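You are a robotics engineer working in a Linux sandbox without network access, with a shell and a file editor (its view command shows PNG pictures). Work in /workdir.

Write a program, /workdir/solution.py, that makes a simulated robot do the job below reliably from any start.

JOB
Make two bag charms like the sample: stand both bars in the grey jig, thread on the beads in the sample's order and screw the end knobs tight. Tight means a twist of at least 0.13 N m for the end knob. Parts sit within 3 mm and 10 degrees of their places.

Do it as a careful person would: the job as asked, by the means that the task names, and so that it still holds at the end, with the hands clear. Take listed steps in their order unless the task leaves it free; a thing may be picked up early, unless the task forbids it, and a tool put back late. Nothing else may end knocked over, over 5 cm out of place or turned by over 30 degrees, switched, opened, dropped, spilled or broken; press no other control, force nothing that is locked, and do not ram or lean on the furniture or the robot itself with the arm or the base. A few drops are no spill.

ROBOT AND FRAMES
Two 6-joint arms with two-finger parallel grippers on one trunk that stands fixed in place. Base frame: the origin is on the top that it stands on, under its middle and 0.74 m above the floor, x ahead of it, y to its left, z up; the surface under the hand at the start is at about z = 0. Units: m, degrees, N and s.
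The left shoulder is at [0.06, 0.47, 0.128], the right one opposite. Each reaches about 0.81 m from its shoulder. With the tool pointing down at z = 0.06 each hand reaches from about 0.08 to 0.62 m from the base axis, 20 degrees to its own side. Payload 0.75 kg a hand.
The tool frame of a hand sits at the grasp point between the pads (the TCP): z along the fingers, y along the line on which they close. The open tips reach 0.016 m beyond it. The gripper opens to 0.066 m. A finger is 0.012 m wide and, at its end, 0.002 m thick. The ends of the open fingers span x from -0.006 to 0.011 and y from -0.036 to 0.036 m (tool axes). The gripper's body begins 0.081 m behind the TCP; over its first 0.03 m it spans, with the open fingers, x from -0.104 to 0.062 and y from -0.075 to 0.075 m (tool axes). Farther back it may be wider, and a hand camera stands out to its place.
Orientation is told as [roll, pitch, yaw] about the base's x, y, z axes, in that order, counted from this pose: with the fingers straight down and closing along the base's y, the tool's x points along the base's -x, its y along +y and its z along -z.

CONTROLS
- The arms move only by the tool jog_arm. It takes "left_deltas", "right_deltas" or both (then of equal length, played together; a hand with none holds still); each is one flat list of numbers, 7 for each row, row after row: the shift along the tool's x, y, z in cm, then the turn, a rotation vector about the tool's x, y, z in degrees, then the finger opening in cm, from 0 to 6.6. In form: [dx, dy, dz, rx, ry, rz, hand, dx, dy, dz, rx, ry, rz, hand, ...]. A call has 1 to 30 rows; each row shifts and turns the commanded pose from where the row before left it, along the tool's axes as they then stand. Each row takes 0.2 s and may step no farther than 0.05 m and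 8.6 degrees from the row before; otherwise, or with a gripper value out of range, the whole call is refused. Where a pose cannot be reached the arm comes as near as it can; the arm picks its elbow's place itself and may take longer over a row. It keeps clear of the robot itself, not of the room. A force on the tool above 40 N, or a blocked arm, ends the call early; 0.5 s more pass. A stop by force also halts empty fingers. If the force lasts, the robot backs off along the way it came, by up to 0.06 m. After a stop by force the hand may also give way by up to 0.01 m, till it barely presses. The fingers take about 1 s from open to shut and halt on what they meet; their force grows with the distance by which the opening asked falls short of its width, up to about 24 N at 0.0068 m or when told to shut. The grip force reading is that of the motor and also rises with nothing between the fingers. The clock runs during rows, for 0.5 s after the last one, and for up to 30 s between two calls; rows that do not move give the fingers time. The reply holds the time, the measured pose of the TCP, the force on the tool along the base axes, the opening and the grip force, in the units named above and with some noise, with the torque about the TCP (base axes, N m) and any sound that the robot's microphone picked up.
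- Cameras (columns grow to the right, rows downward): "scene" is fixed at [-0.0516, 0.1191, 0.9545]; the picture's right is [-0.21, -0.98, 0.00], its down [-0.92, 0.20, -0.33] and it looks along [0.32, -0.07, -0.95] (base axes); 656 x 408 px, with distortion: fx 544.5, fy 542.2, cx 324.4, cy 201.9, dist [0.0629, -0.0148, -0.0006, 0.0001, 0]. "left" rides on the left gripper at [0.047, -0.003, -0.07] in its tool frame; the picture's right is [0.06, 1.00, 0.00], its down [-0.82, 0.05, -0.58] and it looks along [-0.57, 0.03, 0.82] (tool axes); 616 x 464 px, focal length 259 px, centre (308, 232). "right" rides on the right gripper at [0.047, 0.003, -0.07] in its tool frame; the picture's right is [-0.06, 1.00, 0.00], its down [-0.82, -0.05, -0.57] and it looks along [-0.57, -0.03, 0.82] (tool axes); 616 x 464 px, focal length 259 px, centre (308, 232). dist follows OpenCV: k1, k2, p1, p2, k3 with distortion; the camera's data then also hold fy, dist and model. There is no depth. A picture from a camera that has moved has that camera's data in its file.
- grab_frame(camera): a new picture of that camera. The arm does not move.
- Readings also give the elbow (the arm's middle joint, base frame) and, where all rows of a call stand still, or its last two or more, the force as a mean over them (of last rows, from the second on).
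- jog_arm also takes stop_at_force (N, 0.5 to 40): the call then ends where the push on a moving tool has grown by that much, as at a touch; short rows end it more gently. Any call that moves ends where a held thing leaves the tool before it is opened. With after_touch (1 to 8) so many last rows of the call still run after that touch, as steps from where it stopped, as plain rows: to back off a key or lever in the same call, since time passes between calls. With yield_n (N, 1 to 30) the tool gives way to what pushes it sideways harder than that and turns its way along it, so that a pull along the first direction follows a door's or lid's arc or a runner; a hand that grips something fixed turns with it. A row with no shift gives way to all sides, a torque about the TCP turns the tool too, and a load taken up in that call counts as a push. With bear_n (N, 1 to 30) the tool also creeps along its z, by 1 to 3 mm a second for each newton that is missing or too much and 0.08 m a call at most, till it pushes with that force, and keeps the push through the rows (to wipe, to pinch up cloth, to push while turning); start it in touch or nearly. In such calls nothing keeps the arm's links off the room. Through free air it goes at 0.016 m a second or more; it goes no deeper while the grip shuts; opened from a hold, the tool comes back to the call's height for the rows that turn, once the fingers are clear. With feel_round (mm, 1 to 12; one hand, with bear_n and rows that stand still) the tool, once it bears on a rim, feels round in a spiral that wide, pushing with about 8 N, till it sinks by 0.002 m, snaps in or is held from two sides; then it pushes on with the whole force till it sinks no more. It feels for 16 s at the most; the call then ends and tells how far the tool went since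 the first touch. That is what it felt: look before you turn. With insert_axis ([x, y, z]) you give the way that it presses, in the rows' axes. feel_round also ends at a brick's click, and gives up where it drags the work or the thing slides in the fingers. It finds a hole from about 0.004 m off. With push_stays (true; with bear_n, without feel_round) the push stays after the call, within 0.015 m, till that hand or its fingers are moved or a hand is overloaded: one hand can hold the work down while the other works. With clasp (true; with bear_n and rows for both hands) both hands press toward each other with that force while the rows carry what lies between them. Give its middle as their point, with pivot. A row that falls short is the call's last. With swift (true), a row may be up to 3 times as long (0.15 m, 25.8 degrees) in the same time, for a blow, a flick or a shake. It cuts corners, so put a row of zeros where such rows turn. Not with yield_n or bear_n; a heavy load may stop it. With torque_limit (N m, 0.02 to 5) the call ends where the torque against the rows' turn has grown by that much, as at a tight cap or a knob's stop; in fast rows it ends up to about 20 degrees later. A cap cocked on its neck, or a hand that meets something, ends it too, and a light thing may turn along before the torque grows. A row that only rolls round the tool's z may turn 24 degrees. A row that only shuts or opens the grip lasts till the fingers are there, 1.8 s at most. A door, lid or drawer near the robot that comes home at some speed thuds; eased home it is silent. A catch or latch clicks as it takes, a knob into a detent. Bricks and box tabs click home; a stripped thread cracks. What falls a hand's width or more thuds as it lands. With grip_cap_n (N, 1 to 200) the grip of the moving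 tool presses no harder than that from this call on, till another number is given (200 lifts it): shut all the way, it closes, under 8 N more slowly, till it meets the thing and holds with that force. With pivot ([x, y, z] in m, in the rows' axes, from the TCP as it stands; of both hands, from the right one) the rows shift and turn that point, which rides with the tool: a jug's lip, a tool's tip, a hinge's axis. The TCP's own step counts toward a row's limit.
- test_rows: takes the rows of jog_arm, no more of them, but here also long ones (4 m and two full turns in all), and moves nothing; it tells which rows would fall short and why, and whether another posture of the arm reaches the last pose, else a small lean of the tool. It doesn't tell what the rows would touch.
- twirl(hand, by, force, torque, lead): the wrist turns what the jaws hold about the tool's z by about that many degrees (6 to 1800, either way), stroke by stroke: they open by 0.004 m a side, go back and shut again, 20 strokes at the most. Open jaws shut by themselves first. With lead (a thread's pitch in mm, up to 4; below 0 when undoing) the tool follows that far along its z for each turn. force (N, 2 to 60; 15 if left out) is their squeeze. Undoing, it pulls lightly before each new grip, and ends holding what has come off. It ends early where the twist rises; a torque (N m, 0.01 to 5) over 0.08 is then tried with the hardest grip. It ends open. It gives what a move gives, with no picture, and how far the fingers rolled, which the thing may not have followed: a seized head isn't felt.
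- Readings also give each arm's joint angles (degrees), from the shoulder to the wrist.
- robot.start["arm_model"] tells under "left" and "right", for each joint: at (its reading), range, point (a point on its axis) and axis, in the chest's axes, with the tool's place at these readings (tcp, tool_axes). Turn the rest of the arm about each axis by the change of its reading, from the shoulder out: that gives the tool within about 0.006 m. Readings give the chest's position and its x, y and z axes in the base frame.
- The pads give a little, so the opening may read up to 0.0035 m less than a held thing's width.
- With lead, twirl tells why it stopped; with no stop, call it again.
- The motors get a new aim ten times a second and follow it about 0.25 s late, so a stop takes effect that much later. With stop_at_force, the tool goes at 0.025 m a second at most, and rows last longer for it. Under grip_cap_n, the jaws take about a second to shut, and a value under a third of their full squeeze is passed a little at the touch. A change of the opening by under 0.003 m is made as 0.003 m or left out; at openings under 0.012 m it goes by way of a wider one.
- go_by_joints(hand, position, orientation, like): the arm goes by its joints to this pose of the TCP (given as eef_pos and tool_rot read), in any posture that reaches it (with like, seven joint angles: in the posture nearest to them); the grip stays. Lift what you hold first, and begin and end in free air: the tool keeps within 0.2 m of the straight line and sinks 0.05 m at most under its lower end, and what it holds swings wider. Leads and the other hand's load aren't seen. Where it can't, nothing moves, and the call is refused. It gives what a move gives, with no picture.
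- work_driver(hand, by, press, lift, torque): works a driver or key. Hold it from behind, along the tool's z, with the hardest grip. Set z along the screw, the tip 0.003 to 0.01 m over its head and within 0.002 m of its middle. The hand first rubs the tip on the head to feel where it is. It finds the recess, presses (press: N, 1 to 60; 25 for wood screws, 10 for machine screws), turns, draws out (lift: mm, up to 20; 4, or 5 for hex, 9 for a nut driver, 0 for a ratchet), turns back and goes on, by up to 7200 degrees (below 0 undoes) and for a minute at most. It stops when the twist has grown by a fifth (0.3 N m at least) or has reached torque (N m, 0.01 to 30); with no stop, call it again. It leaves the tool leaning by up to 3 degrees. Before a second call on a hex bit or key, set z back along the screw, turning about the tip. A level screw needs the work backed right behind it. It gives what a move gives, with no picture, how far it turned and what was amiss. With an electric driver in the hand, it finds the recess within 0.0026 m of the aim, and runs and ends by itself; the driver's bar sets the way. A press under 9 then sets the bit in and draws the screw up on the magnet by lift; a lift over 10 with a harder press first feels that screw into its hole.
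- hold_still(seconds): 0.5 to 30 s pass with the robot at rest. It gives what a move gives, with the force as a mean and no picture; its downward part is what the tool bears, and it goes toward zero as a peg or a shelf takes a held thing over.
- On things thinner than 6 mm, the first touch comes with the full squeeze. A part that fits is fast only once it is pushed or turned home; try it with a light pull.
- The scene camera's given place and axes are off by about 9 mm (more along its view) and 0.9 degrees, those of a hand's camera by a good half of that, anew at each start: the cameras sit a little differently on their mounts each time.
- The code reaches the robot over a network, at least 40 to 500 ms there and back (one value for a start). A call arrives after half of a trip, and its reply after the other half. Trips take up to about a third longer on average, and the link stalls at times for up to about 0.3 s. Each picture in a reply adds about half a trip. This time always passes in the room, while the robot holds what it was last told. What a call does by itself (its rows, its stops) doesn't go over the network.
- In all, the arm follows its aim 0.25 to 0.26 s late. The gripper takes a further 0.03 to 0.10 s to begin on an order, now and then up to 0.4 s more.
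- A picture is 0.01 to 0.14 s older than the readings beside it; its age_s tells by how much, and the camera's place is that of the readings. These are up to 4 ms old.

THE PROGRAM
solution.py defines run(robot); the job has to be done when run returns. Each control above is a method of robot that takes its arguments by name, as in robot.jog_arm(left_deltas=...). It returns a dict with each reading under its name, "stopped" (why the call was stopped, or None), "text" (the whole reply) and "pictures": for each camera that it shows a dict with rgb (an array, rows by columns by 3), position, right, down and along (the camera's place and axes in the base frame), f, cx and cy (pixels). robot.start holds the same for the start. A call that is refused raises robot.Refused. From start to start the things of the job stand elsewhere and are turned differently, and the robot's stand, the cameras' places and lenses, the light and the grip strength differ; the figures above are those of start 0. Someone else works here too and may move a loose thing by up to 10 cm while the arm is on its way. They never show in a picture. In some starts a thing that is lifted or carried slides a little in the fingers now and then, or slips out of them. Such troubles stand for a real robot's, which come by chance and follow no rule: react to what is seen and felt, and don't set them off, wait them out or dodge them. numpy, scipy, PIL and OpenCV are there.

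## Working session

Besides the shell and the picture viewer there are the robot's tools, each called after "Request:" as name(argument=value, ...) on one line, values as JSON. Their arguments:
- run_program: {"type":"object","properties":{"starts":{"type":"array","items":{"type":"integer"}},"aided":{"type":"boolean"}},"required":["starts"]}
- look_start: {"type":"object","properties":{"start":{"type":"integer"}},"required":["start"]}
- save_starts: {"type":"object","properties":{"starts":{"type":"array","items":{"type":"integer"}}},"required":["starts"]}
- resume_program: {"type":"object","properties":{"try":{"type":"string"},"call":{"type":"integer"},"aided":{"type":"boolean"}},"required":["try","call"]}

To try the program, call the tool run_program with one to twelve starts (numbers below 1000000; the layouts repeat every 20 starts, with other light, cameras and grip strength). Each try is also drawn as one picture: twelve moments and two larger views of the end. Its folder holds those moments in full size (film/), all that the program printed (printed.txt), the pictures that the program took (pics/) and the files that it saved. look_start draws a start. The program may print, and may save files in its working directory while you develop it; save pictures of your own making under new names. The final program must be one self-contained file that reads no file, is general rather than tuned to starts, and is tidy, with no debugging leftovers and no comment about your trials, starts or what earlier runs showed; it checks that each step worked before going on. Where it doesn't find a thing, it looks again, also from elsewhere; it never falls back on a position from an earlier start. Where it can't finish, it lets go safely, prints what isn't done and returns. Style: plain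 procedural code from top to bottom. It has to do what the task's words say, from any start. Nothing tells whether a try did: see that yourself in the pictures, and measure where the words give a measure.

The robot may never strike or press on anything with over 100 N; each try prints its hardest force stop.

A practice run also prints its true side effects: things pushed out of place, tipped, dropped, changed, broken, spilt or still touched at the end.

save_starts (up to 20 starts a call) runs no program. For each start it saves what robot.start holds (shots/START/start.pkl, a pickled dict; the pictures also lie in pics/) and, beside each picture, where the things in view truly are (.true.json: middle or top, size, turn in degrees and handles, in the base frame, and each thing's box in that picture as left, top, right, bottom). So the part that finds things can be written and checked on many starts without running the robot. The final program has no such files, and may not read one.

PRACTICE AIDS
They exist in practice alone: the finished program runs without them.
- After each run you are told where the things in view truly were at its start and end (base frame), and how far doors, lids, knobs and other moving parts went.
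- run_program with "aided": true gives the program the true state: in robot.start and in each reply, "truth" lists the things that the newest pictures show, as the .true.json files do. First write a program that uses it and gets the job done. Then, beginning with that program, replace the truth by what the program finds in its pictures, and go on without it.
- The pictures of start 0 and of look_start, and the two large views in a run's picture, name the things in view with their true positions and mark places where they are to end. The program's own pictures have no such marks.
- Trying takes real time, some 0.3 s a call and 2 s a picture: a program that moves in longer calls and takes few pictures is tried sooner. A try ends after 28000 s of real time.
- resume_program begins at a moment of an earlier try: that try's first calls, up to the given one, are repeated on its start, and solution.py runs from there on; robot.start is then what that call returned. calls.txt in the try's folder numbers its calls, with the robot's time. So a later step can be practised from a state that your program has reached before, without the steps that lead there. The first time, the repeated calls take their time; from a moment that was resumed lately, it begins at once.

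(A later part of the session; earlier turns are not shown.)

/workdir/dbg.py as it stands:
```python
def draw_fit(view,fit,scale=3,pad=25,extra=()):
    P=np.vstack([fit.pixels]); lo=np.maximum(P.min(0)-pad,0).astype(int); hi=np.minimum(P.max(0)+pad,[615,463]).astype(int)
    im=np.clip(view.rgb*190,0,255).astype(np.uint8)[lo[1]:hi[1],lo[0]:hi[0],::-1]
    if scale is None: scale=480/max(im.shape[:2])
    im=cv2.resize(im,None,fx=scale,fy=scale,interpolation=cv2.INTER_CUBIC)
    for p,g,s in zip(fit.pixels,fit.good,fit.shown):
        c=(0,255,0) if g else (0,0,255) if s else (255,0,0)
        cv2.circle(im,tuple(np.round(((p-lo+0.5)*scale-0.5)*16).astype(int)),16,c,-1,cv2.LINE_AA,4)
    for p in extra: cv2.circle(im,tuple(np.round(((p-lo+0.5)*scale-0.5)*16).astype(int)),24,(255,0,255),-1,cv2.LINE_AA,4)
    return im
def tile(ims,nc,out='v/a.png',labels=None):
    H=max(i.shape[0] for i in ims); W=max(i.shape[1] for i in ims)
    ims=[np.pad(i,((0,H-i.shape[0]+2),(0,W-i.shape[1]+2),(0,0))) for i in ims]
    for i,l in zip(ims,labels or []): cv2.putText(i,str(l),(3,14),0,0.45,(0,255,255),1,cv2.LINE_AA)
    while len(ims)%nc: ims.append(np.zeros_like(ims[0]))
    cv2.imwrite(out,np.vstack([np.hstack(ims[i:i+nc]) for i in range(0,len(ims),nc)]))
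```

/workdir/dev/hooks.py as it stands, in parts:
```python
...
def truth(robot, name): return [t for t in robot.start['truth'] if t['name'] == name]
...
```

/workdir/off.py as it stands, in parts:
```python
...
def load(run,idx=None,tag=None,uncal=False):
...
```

```bash
cd /workdir; cat src/d_things.py src/e_calib.py dev/hooks.py dev/e3.py
```

```text
# ---------------------------------------------------------------- the jig, the holder and the sample

def warm_mask(view):
    return view.warmth > 0.2 * (view.rgb[..., 0] + view.rgb[..., 2]) + 0.03


def block_guesses(view, mask, size):
    """A pose for each patch of the mask that is about as large as a block of this size.

    A block's frame lies in the middle of its top.
    """
    mask = cv2.morphologyEx(mask.astype(np.uint8), cv2.MORPH_OPEN, np.ones((5, 5), np.uint8))
    guesses = []
    for contour in cv2.findContours(mask, cv2.RETR_EXTERNAL, cv2.CHAIN_APPROX_NONE)[0]:
        points = on_level(view, contour[:, 0], 0.7 * size[2])[:, :2]
        middle, sides, angle = cv2.minAreaRect((points / MM).astype(np.float32))
        short, long = np.sort(sides) * MM / np.sort(size[:2])
        near = np.linalg.norm(np.array(middle) * MM - view.camera[:2, 3]) < 0.45
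        if near and 0.6 < short < 2 and 0.7 < long < 1.6:
            guesses += [flat_pose(*np.array(middle) * MM, (angle + turn) * DEG, size[2]) for turn in (0, 90)]
    return guesses


def fit_jig(view, guess, spread, reaches, slots=SLOT_PLACES):
    def outline(eye):
        holes = [rectangle(eye, np.array([x, 0, 0]), SLOT_SIZE, 2.4 * MM, hole=True) for x in slots]
        return joined([rectangle(eye, np.zeros(3), JIG_SIZE, 3.5 * MM)] + holes)
    return fit_outline(view, np.dstack([view.warmth, 0.2 * view.grey]), outline, guess, spread, reaches, 0.008, 0.5)


def find_jig(view, spread, slots=SLOT_PLACES):
    """Find the jig anywhere in the picture by its bluish tint."""
    tint = cv2.GaussianBlur(view.warmth / (view.grey + 0.05), (0, 0), 1.5)
    fits = [fit_jig(view, guess @ nudge([0, 0, 0, roll * spread[3], 0, 0]), spread, (14, 8, 5, 3, 2, 2), slots)
            for limit in (-0.035, -0.06)
            for guess in block_guesses(view, (tint < limit) & (view.grey > 0.25), JIG_SIZE)
            for roll in (0, -1.5, 1.5)]
    best = max(fits, key=lambda fit: fit.good.sum(), default=None)
    return best if best is not None and best.score > 0.7 and best.good.mean() > 0.55 else None


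def fit_block(view, size, guess, spread, reaches):
    def outline(eye):
        return rectangle(eye, np.zeros(3), size, 3 * MM)
    return fit_outline(view, view.warmth, outline, guess, spread, reaches, 0.02, 0.5)


def wooden_blocks(view, size):
    """Fits of a block of this size to each patch of wood in the picture, the best first."""
    spread = np.array([10 * MM, 10 * MM, 1.5 * MM, 0.5 * DEG, 0.5 * DEG, 20 * DEG])
    fits = [fit_block(view, size, guess, spread, (12, 8, 5, 3, 2))
            for guess in block_guesses(view, warm_mask(view), size)]
    return sorted((fit for fit in fits if fit.shown.mean() > 0.85), key=lambda fit: -fit.score)


def find_holder(view):
    fits = wooden_blocks(view, HOLDER_SIZE)
    return level(fits[0].pose, HOLDER_SIZE[2]) if fits and fits[0].score > 0.72 else None


def find_sample(view):
    """The frame of the sample's foot, with x towards its dark back plate."""
    for fit in wooden_blocks(view, SAMPLE_SIZE):
        for turn in (0, np.pi):
            frame = level(fit.pose, SAMPLE_SIZE[2]) @ flat_pose(0, 0, turn)
            face = [[PLATE_PLACE, y * MM, z * MM] for y in (-28, -20, 20, 28) for z in range(15, 110, 10)]
            pixels = project(view, apply(frame, face))
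            dark = (sample(view.grey, pixels) < 0.55) & (np.abs(sample(view.warmth, pixels)) < 0.08)
            if fit.score > 0.5 and dark.mean() > 0.8:
                return frame
    return None


# ---------------------------------------------------------------- bars

def bar_shows(view, slot, lowest):
    """Whether the picture shows a bar upright in this slot, from this height up."""
    heights = np.linspace(lowest, BAR_HEIGHT - 3 * MM, 12)
    side = unit(np.cross(slot[:3, 3] - view.camera[:3, 3], UP))
    pixels = project(view, apply(slot, np.outer(heights, UP))[:, None] + np.outer(np.arange(-2, 3) * 0.7 * MM, side))
    golden = looks_like(sample(view.rgb, pixels), "knob", 25).any(axis=1)
    return golden.mean() > 0.6


def held_bar_outline(eye):
    """What the camera sees of a bar in the fingers: its tab's near end, its collar's near side and its tip."""
    near = np.sign(eye[0]) * TAB_SIZE[0] / 2
    corners = np.array([[near, side * TAB_SIZE[1] / 2, z] for side, z in
                        ((-1, -2 * MM), (-1, -TAB_SIZE[2]), (1, -TAB_SIZE[2]), (1, -2 * MM))])
    tab = [straight_edge(eye, *ends, corners.mean(axis=0), size)
           for ends, size in zip(zip(corners, corners[1:]), (2.5 * MM, 0.6 * MM, 2.5 * MM))]
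    points, outward = circle(eye, COLLAR_RADIUS, 0.0, 36)
    front = (points[:, 0] / near > 0.4) & (np.abs(points[:, 1]) > 2.5 * MM)
    tip = [[SHAFT_RADIUS, BAR_HEIGHT - 12 * MM], [SHAFT_RADIUS, BAR_HEIGHT - 1 * MM], [1.2 * MM, BAR_HEIGHT]]
    top, top_outward = round_outline(eye, np.array(tip), 24)
    upper = top[:, 2] > BAR_HEIGHT - 2 * MM
    return joined(tab + [(points[front], outward[front]), (top[upper], top_outward[upper])])


# ---------------------------------------------------------------- beads and knobs

def hue_of(colours):
    red, green, blue = np.moveaxis(colours, -1, 0)
    return np.degrees(np.arctan2(np.sqrt(3) * (green - blue), 2 * red - green - blue))


def coloured(colours):
    return np.ptp(colours, axis=-1) > 0.25 * colours.max(axis=-1) + 0.04


def looks_like(colours, kind, tolerance=14):
    if kind == "white":
        return ~coloured(colours)
    return coloured(colours) & (np.abs(wrap((hue_of(colours) - KINDS[kind][3]) * DEG)) < tolerance * DEG)


def kind_of(colour):
    """The kind of coloured thing whose hue is nearest to that of this colour."""
    return min((kind for kind in KINDS if kind != "white"),
               key=lambda kind: abs(wrap((hue_of(colour) - KINDS[kind][3]) * DEG)))


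def read_stack(view, foot, count):
    """The kinds of so many beads that lie on one another from this point up, and how sure the least sure is."""
    found, sure = [], 1.0
    for _ in range(count):
        shares = {kind: side_share(view, foot, kind) for kind in BEADS}
        found.append(max(shares, key=shares.get))
        sure = min(sure, shares[found[-1]])
        foot = foot + UP * KINDS[found[-1]][1]
    return found, min(sure, 2 * side_share(view, foot + UP * 2 * MM, "knob"))


def side_share(view, foot, kind):
    """How much of the near side of a thing that stands on this point has the colour of its kind."""
    radius, height = KINDS[kind][:2]
    facing = unit((view.camera[:3, 3] - foot) * [1, 1, 0])
    points = [foot + rotation(UP * turn) @ facing * 0.95 * radius + UP * rise * height
              for turn in np.radians([-40, -20, 0, 20, 40]) for rise in (0.45, 0.6, 0.75)]
    colours = sample(view.rgb, project(view, points))
    return np.mean(looks_like(colours, kind) & (colours.mean(axis=1) > (0.45 if kind == "white" else 0)))


def round_patches(view, mask):
    """The roundish patches of a mask that are about as large as a bead or a knob."""
    found = []
    for contour in cv2.findContours(mask.astype(np.uint8), cv2.RETR_EXTERNAL, cv2.CHAIN_APPROX_NONE)[0]:
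        hull = cv2.convexHull(contour)
        moments = cv2.moments(hull)
        if moments["m00"] < 25 or cv2.contourArea(contour) < 0.6 * moments["m00"]:
            continue
        pixel = np.array([moments["m10"], moments["m01"]]) / moments["m00"]
        distance = np.linalg.norm(on_level(view, pixel, 10 * MM) - view.camera[:3, 3])
        radii = np.linalg.norm(sight_lines(view, hull[:, 0]) - sight_lines(view, pixel), axis=1) * distance
        whole = np.all(in_picture(view, hull[:, 0], 1)) and sample(view.free, hull[:, 0]).min() > 0
        if whole and distance < 0.5 and 5.5 * MM < radii.max() < 13.5 * MM and radii.min() > 0.45 * radii.max():
            inside = np.argwhere(cv2.fillConvexPoly(np.zeros(mask.shape, np.uint8), hull, 1))
            around = sample(view.rgb, pixel + (hull[:, 0] - pixel) * 1.6)
            found.append(SimpleNamespace(pixel=pixel, colours=view.rgb[inside[:, 0], inside[:, 1]],
                                         around=np.median(around, axis=0)))
    return found


def things_in(view):
    """The beads and knobs that the picture shows, each with its kind and its pose."""
    ground = cv2.resize(cv2.medianBlur(np.uint8(np.clip(view.grey[::4, ::4], 0, 1) * 255), 25), view.grey.shape[::-1])
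    bright = (view.grey > ground / 255 * 1.6) & (view.grey > 0.45)
    found = []
    for patch in round_patches(view, coloured(view.rgb) | bright):
        tinted = patch.colours[coloured(patch.colours)]
        kind = kind_of(np.median(tinted, axis=0)) if len(tinted) > 0.2 * len(patch.colours) else "white"
        on_tray = patch.around.mean() < 0.58
        if not coloured(patch.around) and (on_tray or kind != "white"):
            floor = TRAY_FLOOR if on_tray and kind != "knob" else 0.0
            found.append(SimpleNamespace(kind=kind, pose=pose(on_level(view, patch.pixel, floor + KINDS[kind][1] / 2))))
    return found


def profile_of(kind):
    """Radii and heights along the side of a round thing, whose frame lies in its middle."""
    radius, height, end, _ = KINDS[kind]
    if kind == "knob":
        angles = np.linspace(0, np.pi / 2, 9)
        return np.vstack([[end, -height / 2], np.c_[radius * np.cos(angles), height / 2 + 7 * MM * (np.sin(angles) - 1)]])
    if height < 1.3 * radius:
        rounding = radius - end
        return np.array([[end, -height / 2], [radius, rounding - height / 2],
                         [radius, height / 2 - rounding], [end, height / 2]])
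    shares = np.linspace(-1, 1, 15)
    return np.c_[np.sqrt(radius ** 2 - (radius ** 2 - end ** 2) * shares ** 2), shares * height / 2]


def outline_of(kind, bore=True):
    profile = profile_of(kind)

    def outline(eye):
        parts = [round_outline(eye, profile)]
        if bore and kind != "knob" and abs(unit(eye)[2]) > 0.55:
            parts.append(circle(eye, BORE_RADIUS, np.sign(eye[2]) * (profile[-1, 1] - COUNTERSINK)))
        return joined(parts)
    return outline


def fit_round(view, kind, guess, shifts, spread, bore=True):
    """Fit a bead or a knob, starting from the best of these shifts; colour tells how much of it has its colour."""
    outline = outline_of(kind, bore)
    start, strength = best_shift(view, outline, guess, shifts)
    fit = fit_outline(view, view.rgb, outline, start, spread, (2.5, 2, 1.5), 0.012, 0.6, in_hand=True)
    middle = project(view, fit.pose[:3, 3])
    inner = middle + (fit.pixels[:40] - middle) * np.array([0.55, 0.8])[:, None, None]
    fit.colour = looks_like(sample(view.rgb, inner), kind).mean()
    fit.strength = strength
    return fit


def grid(first, first_reach, second, second_reach, step=0.6 * MM):
    """Shifts along two directions."""
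    return np.array([first * a + second * b for a in np.arange(-first_reach, first_reach + step / 2, step)
                     for b in np.arange(-second_reach, second_reach + step / 2, step)])


# ---------------------------------------------------------------- looking around

def camera_on(arm, point, axes, distance, sight=(-0.25, 0, 0.97)):
    """The tool's pose from which its camera sees the point well clear of the fingers."""
    return pose(point - axes @ (unit(np.array(sight)) * distance + arm.mount[:3, 3]), axes)


def look_from_above(arm, place):
    """A picture of this place on the table, taken from above everything that stands on it."""
    point = np.array([place[0], place[1], 0.0])
    outward = heading(point - arm.points[1])
    for lean in np.arange(-10, 50, 5) * DEG:
        for distance in np.arange(0.26, 0.45, 0.02):
            goal = camera_on(arm, point, tool_axes(outward, lean), distance)
            if lowest_point(goal, hand_boxes(OPEN)) > SKY:
                break
        if joints_for(arm, goal) is not None:
            travel(arm, goal)
            break
    return look(arm)


def search(arm, finder, near, what):
    """Look at the places round the given one, the nearest first, until the finder finds its thing."""
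    places = [np.array([x, y]) for x in (0.12, 0.26, 0.4) for y in arm.side * np.array([-0.05, 0.1, 0.26])]
    for place in [near[:2]] + sorted(places, key=lambda place: np.linalg.norm(place - near[:2])):
        found = finder(look_from_above(arm, place))
        if found is not None:
            return found
    raise Unfinished(f"{what} is not to be seen")


# ---------------------------------------------------------------- calibrating an arm

def calibration_poses(arm, jig, count, generator):
    """Poses that show the jig and differ as much as they can."""
    outward = heading(jig[:3, 3] - arm.points[1])
    poses, angles = [], []
    while len(poses) < 60:
        tilt = rotation(UP * outward) @ (generator.uniform([-22, -40, 0], [22, 25, 0]) * DEG)
        axes = rotation(tilt) @ tool_axes(outward + generator.uniform(-100, 100) * DEG)
        sight = [generator.uniform(-0.3, -0.1), generator.uniform(-0.3, 0.3), 1]
        goal = camera_on(arm, jig[:3, 3], axes, generator.uniform(0.2, 0.36), sight)
        steep = (axes @ unit(np.array(sight)))[2] < -np.cos(42 * DEG)
        if steep and goal[0, 3] > 0.13 and lowest_point(goal, hand_boxes(OPEN)) > SKY:
            joints = joints_for(arm, goal)
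            if joints is not None and joints[2] > 25 * DEG:
                poses.append(goal)
                angles.append(joints * [2, 2, 1.5, 1.5, 1.5, 0.6])
    angles = np.array(angles)
    chosen = [int(np.argmax(angles[:, 5]))]
    while len(chosen) < count:
        chosen.append(int(np.linalg.norm(angles[:, None] - angles[chosen], axis=2).min(axis=1).argmax()))
    chosen.sort(key=lambda k: angles[k, 5])
    return [poses[k] for k in chosen]


def sighting(view, fit):
    """What one picture tells: where the jig lies before the camera, and how much each number weighs."""
    doubt = np.linalg.inv(fit.knowledge + np.eye(6)) + np.diag(np.square([0.25 * MM] * 3 + [0.1 * DEG] * 3))
    return SimpleNamespace(view=view, seen=inverse(view.camera) @ fit.pose,
                           weights=np.linalg.cholesky(np.linalg.inv(doubt)).T)


def sighting_miss(arm, item, jig):
    found = tool_pose(arm, item.view.joints) @ arm.mount @ item.seen
    return item.weights @ difference(found, jig if found[:3, 0] @ jig[:3, 0] > 0 else jig @ flat_pose(0, 0, np.pi))


def fit_arm(arm, sightings, jig, jig_doubt):
    """Find the errors of the joints, the camera's mount and the arm's foot that explain all sightings."""
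    spread = np.r_[np.radians([3, 1, 1, 5, 2, 2]), [5 * MM] * 3, [0.6 * DEG] * 3, [5 * MM] * 3, [0.4 * DEG] * 3,
                   jig_doubt, jig_doubt, 8 * jig_doubt]

    def adopt(numbers):
        errors = numbers * spread
        arm.offsets, arm.mount, arm.base = errors[:6], arm.told_mount @ nudge(errors[6:12]), nudge(errors[12:18])
        return jig @ flat_pose(*errors[18:])

    def misses(numbers):
        moved = adopt(numbers)
        each = [sighting_miss(arm, item, moved) for item in sightings]
        return np.concatenate([miss / (1 + miss @ miss / 25) ** 0.3 for miss in each] + [numbers])

    jig = adopt(least_squares(misses, np.zeros(21), method="lm").x)
    for item in sightings:
        place_view(item.view)
    return jig


def calibrate(arm, jig=None):
    """Learn where the hand and its camera truly are by looking at the jig from many sides."""
    rough = np.array([0.03, 0.03, 0.02, 4 * DEG, 4 * DEG, 0.1])
    close = np.array([2 * MM] * 3 + [0.7 * DEG] * 3)
    generator = np.random.default_rng(0)
    for attempt in range(3):
        seen = search(arm, lambda view: find_jig(view, rough), WORK_MIDDLE if jig is None else jig[:3, 3], "the jig")
        seen = level(seen.pose, JIG_SIZE[2])
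        known = jig is not None and np.linalg.norm(seen[:3, 3] - jig[:3, 3]) < 0.06 and attempt == 0
        views = []
        for goal in calibration_poses(arm, seen, 10, generator):
            travel(arm, goal)
            views.append(look(arm))
        fits = [(view, find_jig(view, rough)) for view in views]
        sightings = [sighting(view, fit) for view, fit in fits if fit is not None]
        if len(sightings) < 6:
            continue
        found = fit_arm(arm, sightings, jig if known else seen, 0.3 * MM if known else 50 * MM)
        fits = [(view, fit_jig(view, found, close, (3, 2, 2))) for view in views]
        sightings = [sighting(view, fit) for view, fit in fits if fit.score > 0.7]
        if len(sightings) >= 8:
            return fit_arm(arm, sightings, found, 0.3 * MM if known else 50 * MM), views
    raise Unfinished(f"the {arm.name} arm cannot be calibrated")


# ================================================================ development hooks
import pickle, time, traceback, inspect
np.set_printoptions(suppress=True, precision=2, linewidth=220)
DEV = SimpleNamespace(views=[], calls=0, t=0.0, truth={}, log=[], start=None)
class Proxy:
    def __init__(s, robot): s.r = robot; s.start = robot.start; s.Refused = robot.Refused
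    def __getattr__(s, name):
        def call(**kw):
            reply = getattr(s.r, name)(**kw); DEV.calls += 1
            DEV.t = reply.get('time_s', DEV.t); DEV.reply = reply
            if reply.get('stopped'): print('   [call %d stopped: %s]' % (DEV.calls, reply['stopped']))
            return reply
        return call
def arm_state(arm): return {k: (list(v) if k == 'whites' else v) for k, v in vars(arm).items() if k not in ('robot', 'room')}
_make_view = make_view
def make_view(arm, picture):
    view = _make_view(arm, picture)
    tag = '/'.join(f.function for f in reversed(inspect.stack(0)[2:6]) if f.function not in ('run', 'dev_run', '<module>', 'job_run', 'look'))
    p = {k: picture[k] for k in ('position', 'right', 'down', 'along', 'f', 'cx', 'cy')}
    p['png'] = cv2.imencode('.jpg' if False else '.png', np.asarray(picture['rgb']), [cv2.IMWRITE_PNG_COMPRESSION, 1])[1]
    view.index = len(DEV.views); DEV.views.append(1)
    with open('views.pk', 'ab') as f: pickle.dump(dict(picture=p, arm=arm_state(arm), tag=tag, call=DEV.calls, t=DEV.t, truth=DEV.reply.get('truth'), job=job_state()), f)
    return view
def say(*a): print('[%d %.0fs v%d]' % (DEV.calls, DEV.t, len(DEV.views) - 1), *a)
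def show_cal(arm):
    m = difference(arm.told_mount, arm.mount); b = difference(np.eye(4), arm.base)
    say(arm.name, 'dq', arm.offsets / DEG, 'cam', m[:3] / MM, m[3:] / DEG, 'base', b[:3] / MM, b[3:] / DEG)
def truth(robot, name): return [t for t in robot.start['truth'] if t['name'] == name]
def rep(arm, goal, tag):
    t = tool_pose(arm); d = goal[:3,:3].T @ miss_of(arm, goal); m = miss_of(arm, goal); y = goal[:3, 1]; x = np.cross(y, UP)
    say(tag, 'miss out/side/up', np.array([m @ x, m @ y, m[2]]) / MM, 'rot', (difference(goal, t)[3:] / DEG).round(1), 'Fz', arm.force[2], 'w %.1f' % (arm.width / MM))
def extra(reply):
    return ' | '.join(l for l in reply['text'].split('\n') if not l.startswith(('left_', 'right_', 'chest', 'time_s')))
def true_things(kind):
    return [t for t in DEV.reply.get('truth') or [] if t['name'].split()[-1] != 'jig' and 'holder' not in t['name'] and kind in t['name'].split()]
def truth_of(view, thing):
    T = true_things(thing.kind)
    if not T: return ''
    t = min(T, key=lambda t: np.linalg.norm(np.array(t['centre']) - thing.pose[:3, 3]))
    return 'true %s tilt %s' % ([round(c * 1000) for c in t['centre']], t['tilt'])
def truth_in_hand(view, kind):
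    T = true_things(kind)
    if not T: return ''
    t = min(T, key=lambda t: np.linalg.norm(np.array(t['centre']) - view.tool[:3, 3]))
    return 'true-tool %s tilt %s' % (np.round((np.array(t['centre']) - view.tool[:3, 3]) * 1000), t['tilt'])
def show_loose(job): return ' '.join('%s(%.0f,%.0f,%.0f)' % (t.kind, *t.pose[:3, 3] / MM) for t in job.loose)
def job_state():
    j = getattr(DEV, 'job', None)
    return None if j is None else {k: v for k, v in vars(j).items() if k not in ('left', 'right', 'room', 'fixed')}

def run(robot):
    def show(tag, r, pic=False):
        s = ''
        if pic:
            T = robot.grab_frame(camera='right').get('truth') or []
            s = ' '.join('%s %s y%s t%s' % (t['name'].split()[-1], [round(c * 1000) for c in t['centre']], t['yaw'], t['tilt']) for t in T if ('knob' in t['name'] and t['centre'][2] > 0.05) or 'jig' in t['name'])
        print('%s t%.0f' % (tag, r['time_s']), np.array(r['right_eef_pos']) * 1000, 'roll', r['right_joint angles'][6], 'F', r['right_force'], 'Tz', r['right_torque'][2], 'w', r['right_grip_width'], r['right_grip_force'], r['stopped'] or '', extra(r)[:150], s)
        return r
    def rows(deg, n, w, **kw): return robot.jog_arm(right_deltas=[0, 0, 0, 0, 0, deg, w] * n, **kw)
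    r = show('0', robot.hold_still(seconds=0.5), True)
    r = show('bear', rows(0, 5, 0, bear_n=3), True)
    for k in range(9):
        while r['right_joint angles'][6] < 95:
            r = show('turn', rows(10, 5, 0, torque_limit=0.2), True)
            if r['stopped']: break
        if r['stopped']: break
        r = rows(0, 1, 2.4)
        r = rows(-20, 10, 2.4)
        r = show('shut', rows(0, 1, 0))
        r = show('bear', rows(0, 3, 0, bear_n=3))
    for k in range(12):
        r = show('more', rows(2, 2, 0), k % 3 == 2)
    r = rows(0, 1, 2.4); show('open', r, True)
```

```bash
cd /workdir; grep -v "stroke\|regrip" runs/015_start0/printed.txt | cut -c1-190 | sed -n 1,140p
```

```text
[23 42s v10] right dq [-0.07 -0.16  0.53  1.99 -0.95 -0.89] cam [-0.71 -2.96  3.14] [ 0.18  0.03 -0.07] base [ 0.02 -0.01  0.9 ] [-0.23 -0.26 -0.  ]
[31 57s v14] wood 451 knob(331,-210,8) knob(399,-237,8) yellow(283,259,9) white(375,130,9) blue(374,172,11) pink(328,129,12) teal(375,216,11) white(328,174,9) yellow(282,130,9) red(328,216,1
[31 57s v14]   chose cost 1.13 room 18 {}
[33 64s v15] sample ['teal', 'white', 'pink', 'yellow', 'blue'] 1.0
[56 108s v26] left dq [-0.72 -0.07  0.22  1.59 -0.29  2.6 ] cam [ 2.96 -4.52 -2.88] [-0.6   0.36 -0.08] base [-4.64  3.21  0.48] [-0.23 -0.21  0.28]
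[57 115s v26]   chose cost 0.10 room 15 {}
[57 115s v26]   chose cost 0.09 room 17 {}
[59 120s v27] holder 0.99 [-0.36 -0.09  0.78  0.01  0.04  0.07] True
[61 122s v28] holder 0.97 [ 0.06  0.25  0.74  0.01  0.04 -0.02] True
[65 126s v28] bar grasp miss out/side/up [-0.35 -0.84 -0.65] rot [0.1 0.  0.1] Fz -2.1 w 24.2
[70 130s v29]   held bar 0.64 0.78 w 2.6 [-0.14 -0.26  0.4  -0.28 -1.05  0.02] true-tool [ 3. -2. -9.] tilt 0
[70 130s v29]   chose cost 1.91 room 73 {}
[72 136s v30]   jig 0.82 n70 [-0.7  -0.13 -0.78 -0.    0.05 -0.2 ]
[75 138s v31]   held bar 0.47 0.77 w 2.6 [-2.36 -0.12 -5.34 -0.06  0.32  0.  ] true-tool [  4.  -3. -10.] tilt 0
[75 138s v31]   jig 0.72 n50 [0.05 0.27 0.38 0.01 0.06 0.03]
[80 143s v31]  in miss out/side/up [0.17 0.61 1.17] rot [-0.3  0.2  0. ] Fz 4.3 w 2.6
[82 145s v31] bar in miss out/side/up [-0.26  0.84  1.86] rot [-0.3 -0.1 -0.1] Fz 13.0 w 2.6
[86 149s v32]   jig 0.84 n69 [-0.57 -0.32 -0.94 -0.    0.02 -0.01]
[86 149s v32] STANDING True
[86 149s v32]   chose cost 0.10 room 46 {}
[88 156s v33] holder 0.99 [-1.05  0.98  1.16  0.   -0.1   0.82] True
[90 157s v34] holder 0.93 [-0.01  0.13  0.29  0.   -0.04  0.09] True
[92 160s v34] bar grasp miss out/side/up [0.17 0.58 0.27] rot [ 0.1  0.  -0.1] Fz 5.8 w 24.4
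[97 164s v35]   held bar 0.56 0.70 w 2.6 [ 2.18 -0.3  -1.84 -0.15 -0.1   0.02] true-tool [  3.  -1. -11.] tilt 0
[97 164s v35]   chose cost 1.94 room 20 {}
[99 170s v36]   jig 0.87 n68 [ 0.58  0.42  0.46 -0.01  0.01  0.21]
[102 172s v37]   held bar 0.61 0.75 w 2.6 [ 1.82  0.01 -1.43 -0.06 -0.26  0.01] true-tool [ 4. -3. -9.] tilt 0
[102 172s v37]   jig 0.67 n46 [-0.05 -0.18  0.15  0.    0.02 -0.02]
[107 178s v37]  in miss out/side/up [-0.6   0.01  0.43] rot [-0.2  0.1  0.2] Fz 5.5 w 2.6
[109 179s v37] bar in miss out/side/up [-0.64  0.41  1.94] rot [-0.1 -0.1  0. ] Fz 12.2 w 2.6
[113 184s v38]   jig 0.84 n70 [ 0.15  0.03  0.95 -0.02  0.1   0.18]
[113 184s v38] STANDING True
[116 192s v39] white(375,127,9) blue(374,171,11) pink(328,128,12) teal(375,214,11) white(328,171,9) yellow(282,128,9) purple(375,258,11) red(328,214,12) blue(282,171,11) teal(328,258,11) pin
[116 192s v39]   chose cost 0.35 room 17 {'yaw': -70, 'lean': 10}
[116 192s v39]   chose cost 0.29 room 13 {'yaw': -84}
[118 196s v40]    teal fit 0.80 c1.00 s0.77 [-0.08 -0.62 -0.06] true [380, 209, 11] tilt 0
[120 198s v41]    teal fit 0.80 c1.00 s0.72 [-0.25 -0.01 -0.04] true [380, 209, 11] tilt 0
[122 200s v41]  grasp miss out/side/up [-0.17  0.32  0.08] rot [ 0.  -0.  -0.6] Fz 4.5 w 27.0
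[123 200s v42]    teal fit 0.80 c0.99 s0.75 [ 0.27  0.06 -0.09] true [380, 209, 11] tilt 0
[126 203s v43]   held 0.71 c0.99 s0.75 w 13.5 [ 1.32  0.   13.72] [-0.16 -0.15  0.45  1.97] true-tool [  5.  -4. -13.] tilt 0
[126 203s v43]   chose cost 0.00 room 19 {'yaw': -70, 'lean': 10}
[128 206s v44]   jig 0.94 n76 [ 0.22 -0.    0.06  0.01  0.02 -0.15]
[128 206s v44]   held 0.73 c0.85 s0.78 w 13.5 [ 1.32  0.   13.72] [-0.05 -0.14  0.22  2.6 ] true-tool [  4.  -4. -14.] tilt 1
[128 206s v44]   bar shows True
[133 212s v44]  over miss out/side/up [ 0.04 -0.86 -0.55] rot [-0.1  0.   0.1] Fz 1.5 w 13.5
[134 213s v44]  on -1 miss out/side/up [ 0.13  0.86 -1.63] rot [ 0.  -0.2  0.1] Fz 3.5 w 13.5
[135 214s v44]  on 3 miss out/side/up [-0.25  0.35  0.28] rot [ 0.2 -0.1  0.2] Fz 3.7 w 13.5
[136 215s v44]  on 7 miss out/side/up [0.38 0.65 3.28] rot [ 0.1 -0.3 -0.3] Fz -0.7 w 13.5
[137 216s v44]  on 12 miss out/side/up [0.68 0.89 3.96] rot [-0.1 -0.4 -0.3] Fz 4.3 w 13.5
[138 216s v44]  on 20 miss out/side/up [-0.41 -1.    2.97] rot [ 0.1 -0.2  0.6] Fz 4.8 w 13.5
[139 216s v45]   held 0.64 c0.68 s0.78 w 13.5 [ 1.32  0.   13.72] [-0.11 -0.15  0.24  1.61] true-tool [  4.  -4. -13.] tilt 0
[142 219s v46]   jig 0.91 n75 [ 0.23 -0.13  0.34 -0.01  0.02  0.02]
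[142 219s v46] THREADED teal fit 0.57 c0.70 s0.75 [-0.8  -0.38 -1.12]
[142 219s v46]   chose cost 0.35 room 17 {'yaw': -70, 'lean': 10}
[142 219s v46]   chose cost 0.31 room 11 {'yaw': -47}
[144 223s v47]    white fit 0.96 c1.00 s0.90 [-0.49  0.21 -0.03] true [379, 123, 9] tilt 0
[146 224s v48]    white fit 1.00 c1.00 s0.88 [0.1  0.02 0.07] true [379, 123, 9] tilt 0
[148 227s v48]  grasp miss out/side/up [-0.36  0.39 -1.58] rot [-0.2  0.2  0.1] Fz 2.7 w 26.5
[149 227s v49]    white fit 1.00 c1.00 s0.85 [0.02 0.24 0.21] true [379, 123, 9] tilt 0
[152 229s v50]   held 0.96 c1.00 s0.73 w 15.6 [-0.12  0.   13.82] [ 0.07 -0.16 -0.16  1.83] true-tool [  6.  -6. -14.] tilt 1
[152 229s v50]   chose cost 0.00 room 17 {'yaw': -70, 'lean': 10}
[154 233s v51]   jig 0.88 n72 [-0.04 -0.17  0.41 -0.03  0.    0.  ]
[154 233s v51]   held 0.98 c1.00 s0.84 w 15.6 [-0.12  0.   13.82] [ 0.2  -0.16 -0.24  0.77] true-tool [  4.  -6. -14.] tilt 0
[154 233s v51]   bar shows True
[159 238s v51]  over miss out/side/up [-1.16 -0.24 -2.49] rot [ 0.   0.3 -0.1] Fz -6.4 w 15.6
[160 239s v51]  on -1 miss out/side/up [ 0.45 -0.45  2.13] rot [ 0.1 -0.1  0.2] Fz 0.8 w 15.6
[161 240s v51]  on 3 miss out/side/up [ 2.76 -0.13  2.55] rot [ 0.  -0.9 -0.2] Fz 7.7 w 15.6
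[162 241s v51]  on 7 miss out/side/up [2.23 0.48 4.13] rot [-0.1 -0.7  0.1] Fz 11.0 w 15.9
[163 242s v51]  on 12 miss out/side/up [-1.7   0.05 -2.61] rot [-0.2  0.5  0.1] Fz 4.1 w 15.6
[164 243s v51]  on 20 miss out/side/up [-0.85 -0.91 -1.66] rot [0.2 0.2 0. ] Fz 4.8 w 15.6
[165 243s v52]   held 0.50 c0.86 s0.72 w 15.6 [-0.12  0.   13.82] [-0.03 -0.05  0.25  1.06] true-tool [  4.  -6. -13.] tilt 71
[168 245s v53]   jig 0.87 n74 [ 0.2   0.18 -0.09 -0.07  0.01 -0.08]
[168 245s v53] THREADED white fit 0.47 c0.50 s0.66 [-0.42  0.07  3.18]
[168 245s v53]   chose cost 0.35 room 18 {'yaw': -70, 'lean': 10}
[168 245s v53]   chose cost 0.40 room 10 {'yaw': -52}
[170 249s v54]    pink fit 0.23 c0.05 s0.27 [11.42 12.45  0.  ] true [363, 131, 12] tilt 0
[173 253s v55]   chose cost 0.24 room 14 {'yaw': -93}
[175 257s v56]    pink fit 0.96 c1.00 s0.87 [ 0.39 -0.07 -0.13] true [363, 131, 12] tilt 0
[177 259s v57]    pink fit 0.96 c1.00 s0.82 [ 0.03 -0.03  0.07] true [363, 131, 12] tilt 0
[180 262s v57]  grasp miss out/side/up [ 0.95 -0.23 -0.91] rot [-0.2  0.1 -0.2] Fz -3.2 w 31.7
[181 262s v58]    pink fit 0.95 c0.99 s0.81 [-0.05 -0.26 -0.02] true [363, 131, 12] tilt 0
[184 265s v59]   held 0.84 c0.99 s0.77 w 18.2 [ 2.08  0.   11.98] [ 0.16 -0.19 -0.01  0.02] true-tool [  5.  -5. -12.] tilt 1
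[184 265s v59]   chose cost 0.00 room 19 {'yaw': -70, 'lean': 10}
[186 268s v60]   jig 0.86 n70 [-0.17 -0.01 -0.38 -0.01  0.01  0.06]
[186 268s v60]   held 0.91 c1.00 s0.84 w 18.2 [ 2.08  0.   11.98] [ 0.48 -0.15 -0.46  1.03] true-tool [  4.  -4. -14.] tilt 1
[186 268s v60]   bar shows True
[191 273s v60]  over miss out/side/up [-0.59  0.08  0.94] rot [-0.1  0.1  0.4] Fz -5.0 w 18.2
[192 274s v60]  on -1 miss out/side/up [ 0.76 -1.52  2.6 ] rot [ 0.4 -0.4  0. ] Fz 4.2 w 18.2
[193 275s v60]  on 3 miss out/side/up [2.71 0.49 3.36] rot [-0.2 -0.9 -0.1] Fz 11.1 w 18.2
[194 276s v60]  on 7 miss out/side/up [ 1.18 -0.9   7.07] rot [ 0.1 -0.7 -0. ] Fz 12.9 w 18.2
[195 276s v61]   held 0.91 c1.00 s0.84 w 18.2 [ 2.08  0.   11.98] [ 0.4  -0.17 -0.4   3.23] true-tool [  3.  -4. -14.] tilt 1
[196 277s v61]   chose cost 0.00 room 19 {'yaw': -70, 'lean': 10}
[198 278s v62]   jig 0.87 n69 [-0.14  0.1   0.03 -0.    0.02  0.08]
[198 278s v62]   held 0.89 c1.00 s0.84 w 18.2 [ 2.08  0.   11.98] [ 0.33 -0.2  -0.16  2.36] true-tool [  4.  -4. -13.] tilt 3
[198 278s v62]   bar shows True
[203 284s v62]  over miss out/side/up [0.55 0.32 0.03] rot [-0.1 -0.2  0.1] Fz 3.2 w 18.2
[204 284s v62]  on -1 miss out/side/up [-0.48  0.07 -1.37] rot [-0.   0.1 -0.2] Fz 0.9 w 18.2
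[205 286s v62]  on 3 miss out/side/up [-0.32  0.23  1.02] rot [-0.1  0.1  0. ] Fz 4.7 w 18.2
[206 286s v62]  on 7 miss out/side/up [0.83 0.18 0.83] rot [-0.1  0.1  0. ] Fz 3.7 w 18.2
[207 287s v62]  on 12 miss out/side/up [-0.1   0.24 -2.37] rot [-0.1  0.2 -0. ] Fz -1.6 w 18.2
[208 288s v62]  on 20 miss out/side/up [ 0.5  -0.77  0.75] rot [ 0.1 -0.1 -0.1] Fz 1.1 w 18.2
[209 288s v63]   held 0.80 c0.81 s0.78 w 18.2 [ 2.08  0.   11.98] [ 0.34 -0.21 -0.28  2.28] true-tool [  3.  -3. -13.] tilt 3
[212 291s v64]   jig 0.86 n69 [ 0.2  -0.12  0.32 -0.01  0.02 -0.06]
[212 291s v64] THREADED pink fit 0.33 c0.72 s0.61 [-0.07 -0.12 -3.08]
[212 291s v64]   chose cost 0.35 room 17 {'yaw': -70, 'lean': 10}
[212 291s v64]   chose cost 0.00 room 14 {'yaw': -57}
[214 294s v65]    yellow fit 0.91 c1.00 s0.84 [ 0.2  -0.23 -0.08] true [287, 124, 9] tilt 0
[216 296s v66]    yellow fit 1.00 c1.00 s0.83 [-0.03 -0.08 -0.11] true [287, 124, 9] tilt 0
[218 298s v66]  grasp miss out/side/up [ 0.07 -0.42 -0.36] rot [-0.1  0.1  0.5] Fz 3.9 w 28.1
[219 298s v67]    yellow fit 1.00 c1.00 s0.83 [0.17 0.24 0.06] true [287, 124, 9] tilt 0
[222 301s v68]   held 0.93 c1.00 s0.78 w 15.6 [ 0.75  0.   15.13] [ 0.14 -0.09  0.08  1.39] true-tool [  6.  -6. -14.] tilt 1
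[222 301s v68]   chose cost 0.00 room 18 {'yaw': -70, 'lean': 10}
[224 304s v69]   jig 0.88 n72 [-0.03 -0.04 -0.19 -0.02  0.03  0.12]
[224 304s v69]   held 0.95 c1.00 s0.84 w 15.6 [ 0.75  0.   15.13] [ 0.2  -0.11 -0.02  1.72] true-tool [  4.  -5. -16.] tilt 1
[224 304s v69]   bar shows True
[226 307s v69]  over miss out/side/up [-0.26  0.75 -0.18] rot [-0.   0.1  0.1] Fz 2.6 w 15.6
[227 308s v69]  on -1 miss out/side/up [-0.32  0.9  -0.28] rot [-0.1 -0.  -0. ] Fz 2.8 w 15.6
[228 308s v69]  on 3 miss out/side/up [0.45 0.36 0.33] rot [ 0.  -0.3 -0.2] Fz 2.9 w 15.6
[229 309s v69]  on 7 miss out/side/up [-0.15  0.46  1.83] rot [ 0.1 -0.1  0. ] Fz 2.2 w 15.6
[230 310s v69]  on 12 miss out/side/up [-0.49  0.37  4.52] rot [-0.1 -0.1 -0.1] Fz 5.6 w 15.6
[231 310s v70]   held 0.91 c1.00 s0.86 w 15.6 [ 0.75  0.   15.13] [ 0.21 -0.13 -0.03  1.53] true-tool [  4.  -5. -15.] tilt 0
[232 312s v70]   chose cost 0.00 room 18 {'yaw': -70, 'lean': 10}
[234 313s v71]   jig 0.85 n68 [-0.13  0.09 -0.27  0.    0.03 -0.08]
[234 313s v71]   held 0.98 c0.99 s0.85 w 15.6 [ 0.75  0.   15.13] [ 0.23 -0.13 -0.04  1.84] true-tool [  4.  -6. -16.] tilt 0
[234 313s v71]   bar shows True
[236 316s v71]  over miss out/side/up [-0.57  0.03  0.5 ] rot [ 0.1  0.1 -0. ] Fz 3.9 w 15.6
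[237 316s v71]  on -1 miss out/side/up [0.5  1.08 0.39] rot [-0.1 -0.3 -0. ] Fz 3.6 w 15.6
[238 318s v71]  on 3 miss out/side/up [ 0.76 -0.06  3.41] rot [ 0.1 -0.3 -0.2] Fz 2.9 w 15.6
[239 318s v71]  on 7 miss out/side/up [-0.2  -0.11  1.21] rot [ 0.1 -0.2 -0.1] Fz 4.0 w 15.6
[240 319s v71]  on 12 miss out/side/up [ 0.12 -0.09  2.71] rot [ 0.1 -0.3 -0.1] Fz 4.6 w 15.6
[241 320s v71]  on 20 miss out/side/up [-0.44  0.13  2.98] rot [-0.2  0.1  0.1] Fz 5.2 w 15.6
[242 320s v72]   held 0.79 c0.97 s0.81 w 15.6 [ 0.75  0.   15.13] [ 0.22 -0.08 -0.04  0.95] true-tool [  4.  -5. -16.] tilt 0
[245 323s v73]   jig 0.86 n72 [ 0.34 -0.09  0.41 -0.05  0.01 -0.1 ]
[245 323s v73] THREADED yellow fit 0.45 c0.80 s0.66 [-0.76 -0.07 -2.76]
[245 323s v73]   chose cost 0.35 room 17 {'yaw': -70, 'lean': 10}
[245 323s v73]   chose cost 0.00 room 14 {'yaw': -44}
[247 327s v74]    blue fit 0.57 c1.00 s0.74 [ 0.68 -0.52 -0.06] true [380, 166, 11] tilt 0
[249 328s v75]    blue fit 0.68 c1.00 s0.68 [-0.59  0.58  0.02] true [380, 166, 11] tilt 0
[251 331s v75]  grasp miss out/side/up [-0.63  0.   -0.89] rot [ 0.1  0.4 -0. ] Fz 3.9 w 28.6
[252 331s v76]    blue fit 0.73 c0.97 s0.71 [ 0.71 -0.26 -0.16] true [380, 166, 11] tilt 0
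```

```bash
cd /workdir; cat off.py; cat t28.py; ls runs | tail -20; python - <<'E'
from off import *
v=load('015_start0',[51])[0]
for t in v.truth: print(t)
E
```

```text
import pickle,glob,time,sys,json
exec(''.join(l for f in sorted(glob.glob('src/[a-y]_*.py')) for l in open(f) if not l.rstrip().endswith('# dev')))
exec(open('dbg.py').read())
np.set_printoptions(suppress=True,precision=2,linewidth=200)
def raw(run):
    run=glob.glob('runs/'+run+'*')[0] if not run.startswith('runs/') else run
    out=[]
    with open(run+'/views.pk','rb') as f:
        while True:
            try: out.append(pickle.load(f))
            except EOFError: return out
def load(run,idx=None,tag=None,uncal=False):
    R=raw(run); last={r['arm']['name']:r['arm'] for r in R}; V={}
    for k,r in enumerate(R):
        if idx is not None and k not in idx: continue
        if tag is not None and tag not in r['tag']: continue
        a=dict(r['arm']); 
        if not a['offsets'].any() and not uncal:
            for key in('offsets','mount','base'): a[key]=last[a['name']][key]
        a['whites']=list(a['whites'][:-1] if len(a['whites'])<12 else a['whites'])
        arm=SimpleNamespace(**a,room={}); p=dict(r['picture']); p['rgb']=cv2.imdecode(p['png'],1)
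        v=make_view(arm,p); v.tag=r['tag']; v.index=k; v.call=r['call']; v.truth=r['truth']; v.raw=p['rgb']; v.t=r['t']; v.job=SimpleNamespace(**r['job']) if r.get('job') else None; V[k]=v
    return V
def bgr(v): return np.ascontiguousarray(v.raw[:,:,::-1])
def shown(v): return np.clip(v.rgb*190,0,255).astype(np.uint8)[:,:,::-1].copy()
def crop(v,c,half,scale,im=None,pts=(),col=(0,255,0)):
    im=bgr(v) if im is None else im; hx,hy=(half,half) if np.isscalar(half) else half
    x0,y0=int(np.clip(c[0]-hx,0,616-2*hx)),int(np.clip(c[1]-hy,0,464-2*hy))
    o=cv2.resize(im[y0:y0+2*hy,x0:x0+2*hx],None,fx=scale,fy=scale,interpolation=cv2.INTER_CUBIC)
    if o.ndim==2: o=cv2.cvtColor(o,cv2.COLOR_GRAY2BGR)
    for k,p in enumerate(pts): cv2.circle(o,tuple(np.round(((np.array(p)-[x0,y0]+0.5)*scale-0.5)*16).astype(int)),16,col if isinstance(col,tuple) else col[k],-1,cv2.LINE_AA,4)
    return o
if __name__=='__main__':
    run=sys.argv[1]
    if len(sys.argv)==2:
        for k,r in enumerate(raw(run)): print(k,r['call'],r['arm']['name'],r['tag'])
    else:
        nc=int(sys.argv[2]); sc=float(sys.argv[3]); idx=[]
        for a in sys.argv[4:]: idx+=list(range(int(a.split('-')[0]),int(a.split('-')[-1])+1))
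        V=load(run,idx); tile([cv2.resize(bgr(V[k]),None,fx=sc,fy=sc,interpolation=cv2.INTER_AREA) for k in idx if k in V],nc,labels=['%d c%d %s'%(k,V[k].call,V[k].tag[-30:]) for k in idx if k in V])
def tri(obs):
    A=np.zeros((3,3));b=np.zeros(3)
    for v,p in obs:
        d=sight_lines(v,np.array(p,float)); M=np.eye(3)-np.outer(d,d); A+=M; b+=M@v.camera[:3,3]
    return np.linalg.solve(A,b)
from off import *
V=load(sys.argv[1])
rough = np.array([0.03, 0.03, 0.02, 4 * DEG, 4 * DEG, 0.1])
j=level(find_jig(V[5],rough*0.3).pose,0.024)
for k,v in V.items():
    f=fit_jig(v,j,np.array([5*MM]*3+[1*DEG]*3),(8,5,3,2,2))
    if f.good.sum()>55 and f.score>0.6:
        sd=np.sqrt(np.diag(np.linalg.inv(f.knowledge+np.eye(6))))*([1000]*3+[57.3]*3)
        print(k,v.arm.name[0],v.tag[-12:],'camz %.0f'%(v.camera[2,3]*1000),'%.2f n%d'%(f.score,f.good.sum()),(difference(j,f.pose)*([1000]*3+[57.3]*3)).round(1),'sd',sd[[2,3,4]].round(1))
003_start0
004_start0
005_start0
006_start17
006_start6
007_start17
008_start17
009_start0
009_start12
009_start18
009_start5
010_start0
010_start3
011_start0
011_start3
012_start0
013_start0
014_start0
015_start0
015_start3Traceback (most recent call last):
  File "<stdin>", line 2, in <module>
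KeyError: 0
```

```bash
cd /workdir; python - <<'E'
from off import *
v=load('015_start0',[51])[51]
for t in v.truth[:6]: print(t)
print([t['name'] for t in v.truth])
E
```

```text
{'name': 'beading jig', 'centre': [0.217, -0.044, 0.012], 'size': [0.14, 0.06, 0.024], 'yaw': 161.0, 'tilt': 0, 'foot_top_z': [0.0, 0.024]}
{'name': 'charm bar', 'centre': [0.25, -0.056, 0.057], 'size': [0.014, 0.014, 0.098], 'yaw': 161.0, 'tilt': 0, 'foot_top_z': [0.008, 0.106]}
{'name': 'teal bead', 'centre': [0.251, -0.056, 0.04], 'size': [0.015, 0.015, 0.014], 'yaw': 82.0, 'tilt': 0, 'foot_top_z': [0.033, 0.047]}
{'name': 'white bead', 'centre': [0.248, -0.058, 0.133], 'size': [0.017, 0.017, 0.01], 'yaw': 66.0, 'tilt': 0, 'foot_top_z': [0.128, 0.138]}
{'name': 'pink bead', 'centre': [0.288, 0.21, 0.012], 'size': [0.02, 0.02, 0.016], 'yaw': 89.0, 'tilt': 0, 'foot_top_z': [0.004, 0.02]}
{'name': 'yellow bead', 'centre': [0.287, 0.124, 0.009], 'size': [0.017, 0.017, 0.01], 'yaw': 89.0, 'tilt': 0, 'foot_top_z': [0.004, 0.014]}
['beading jig', 'charm bar', 'teal bead', 'white bead', 'pink bead', 'yellow bead', 'blue bead', 'charm bar', 'teal bead', 'white bead', 'pink bead', 'yellow bead', 'blue bead', 'end knob', 'end knob', 'bar holder']
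```

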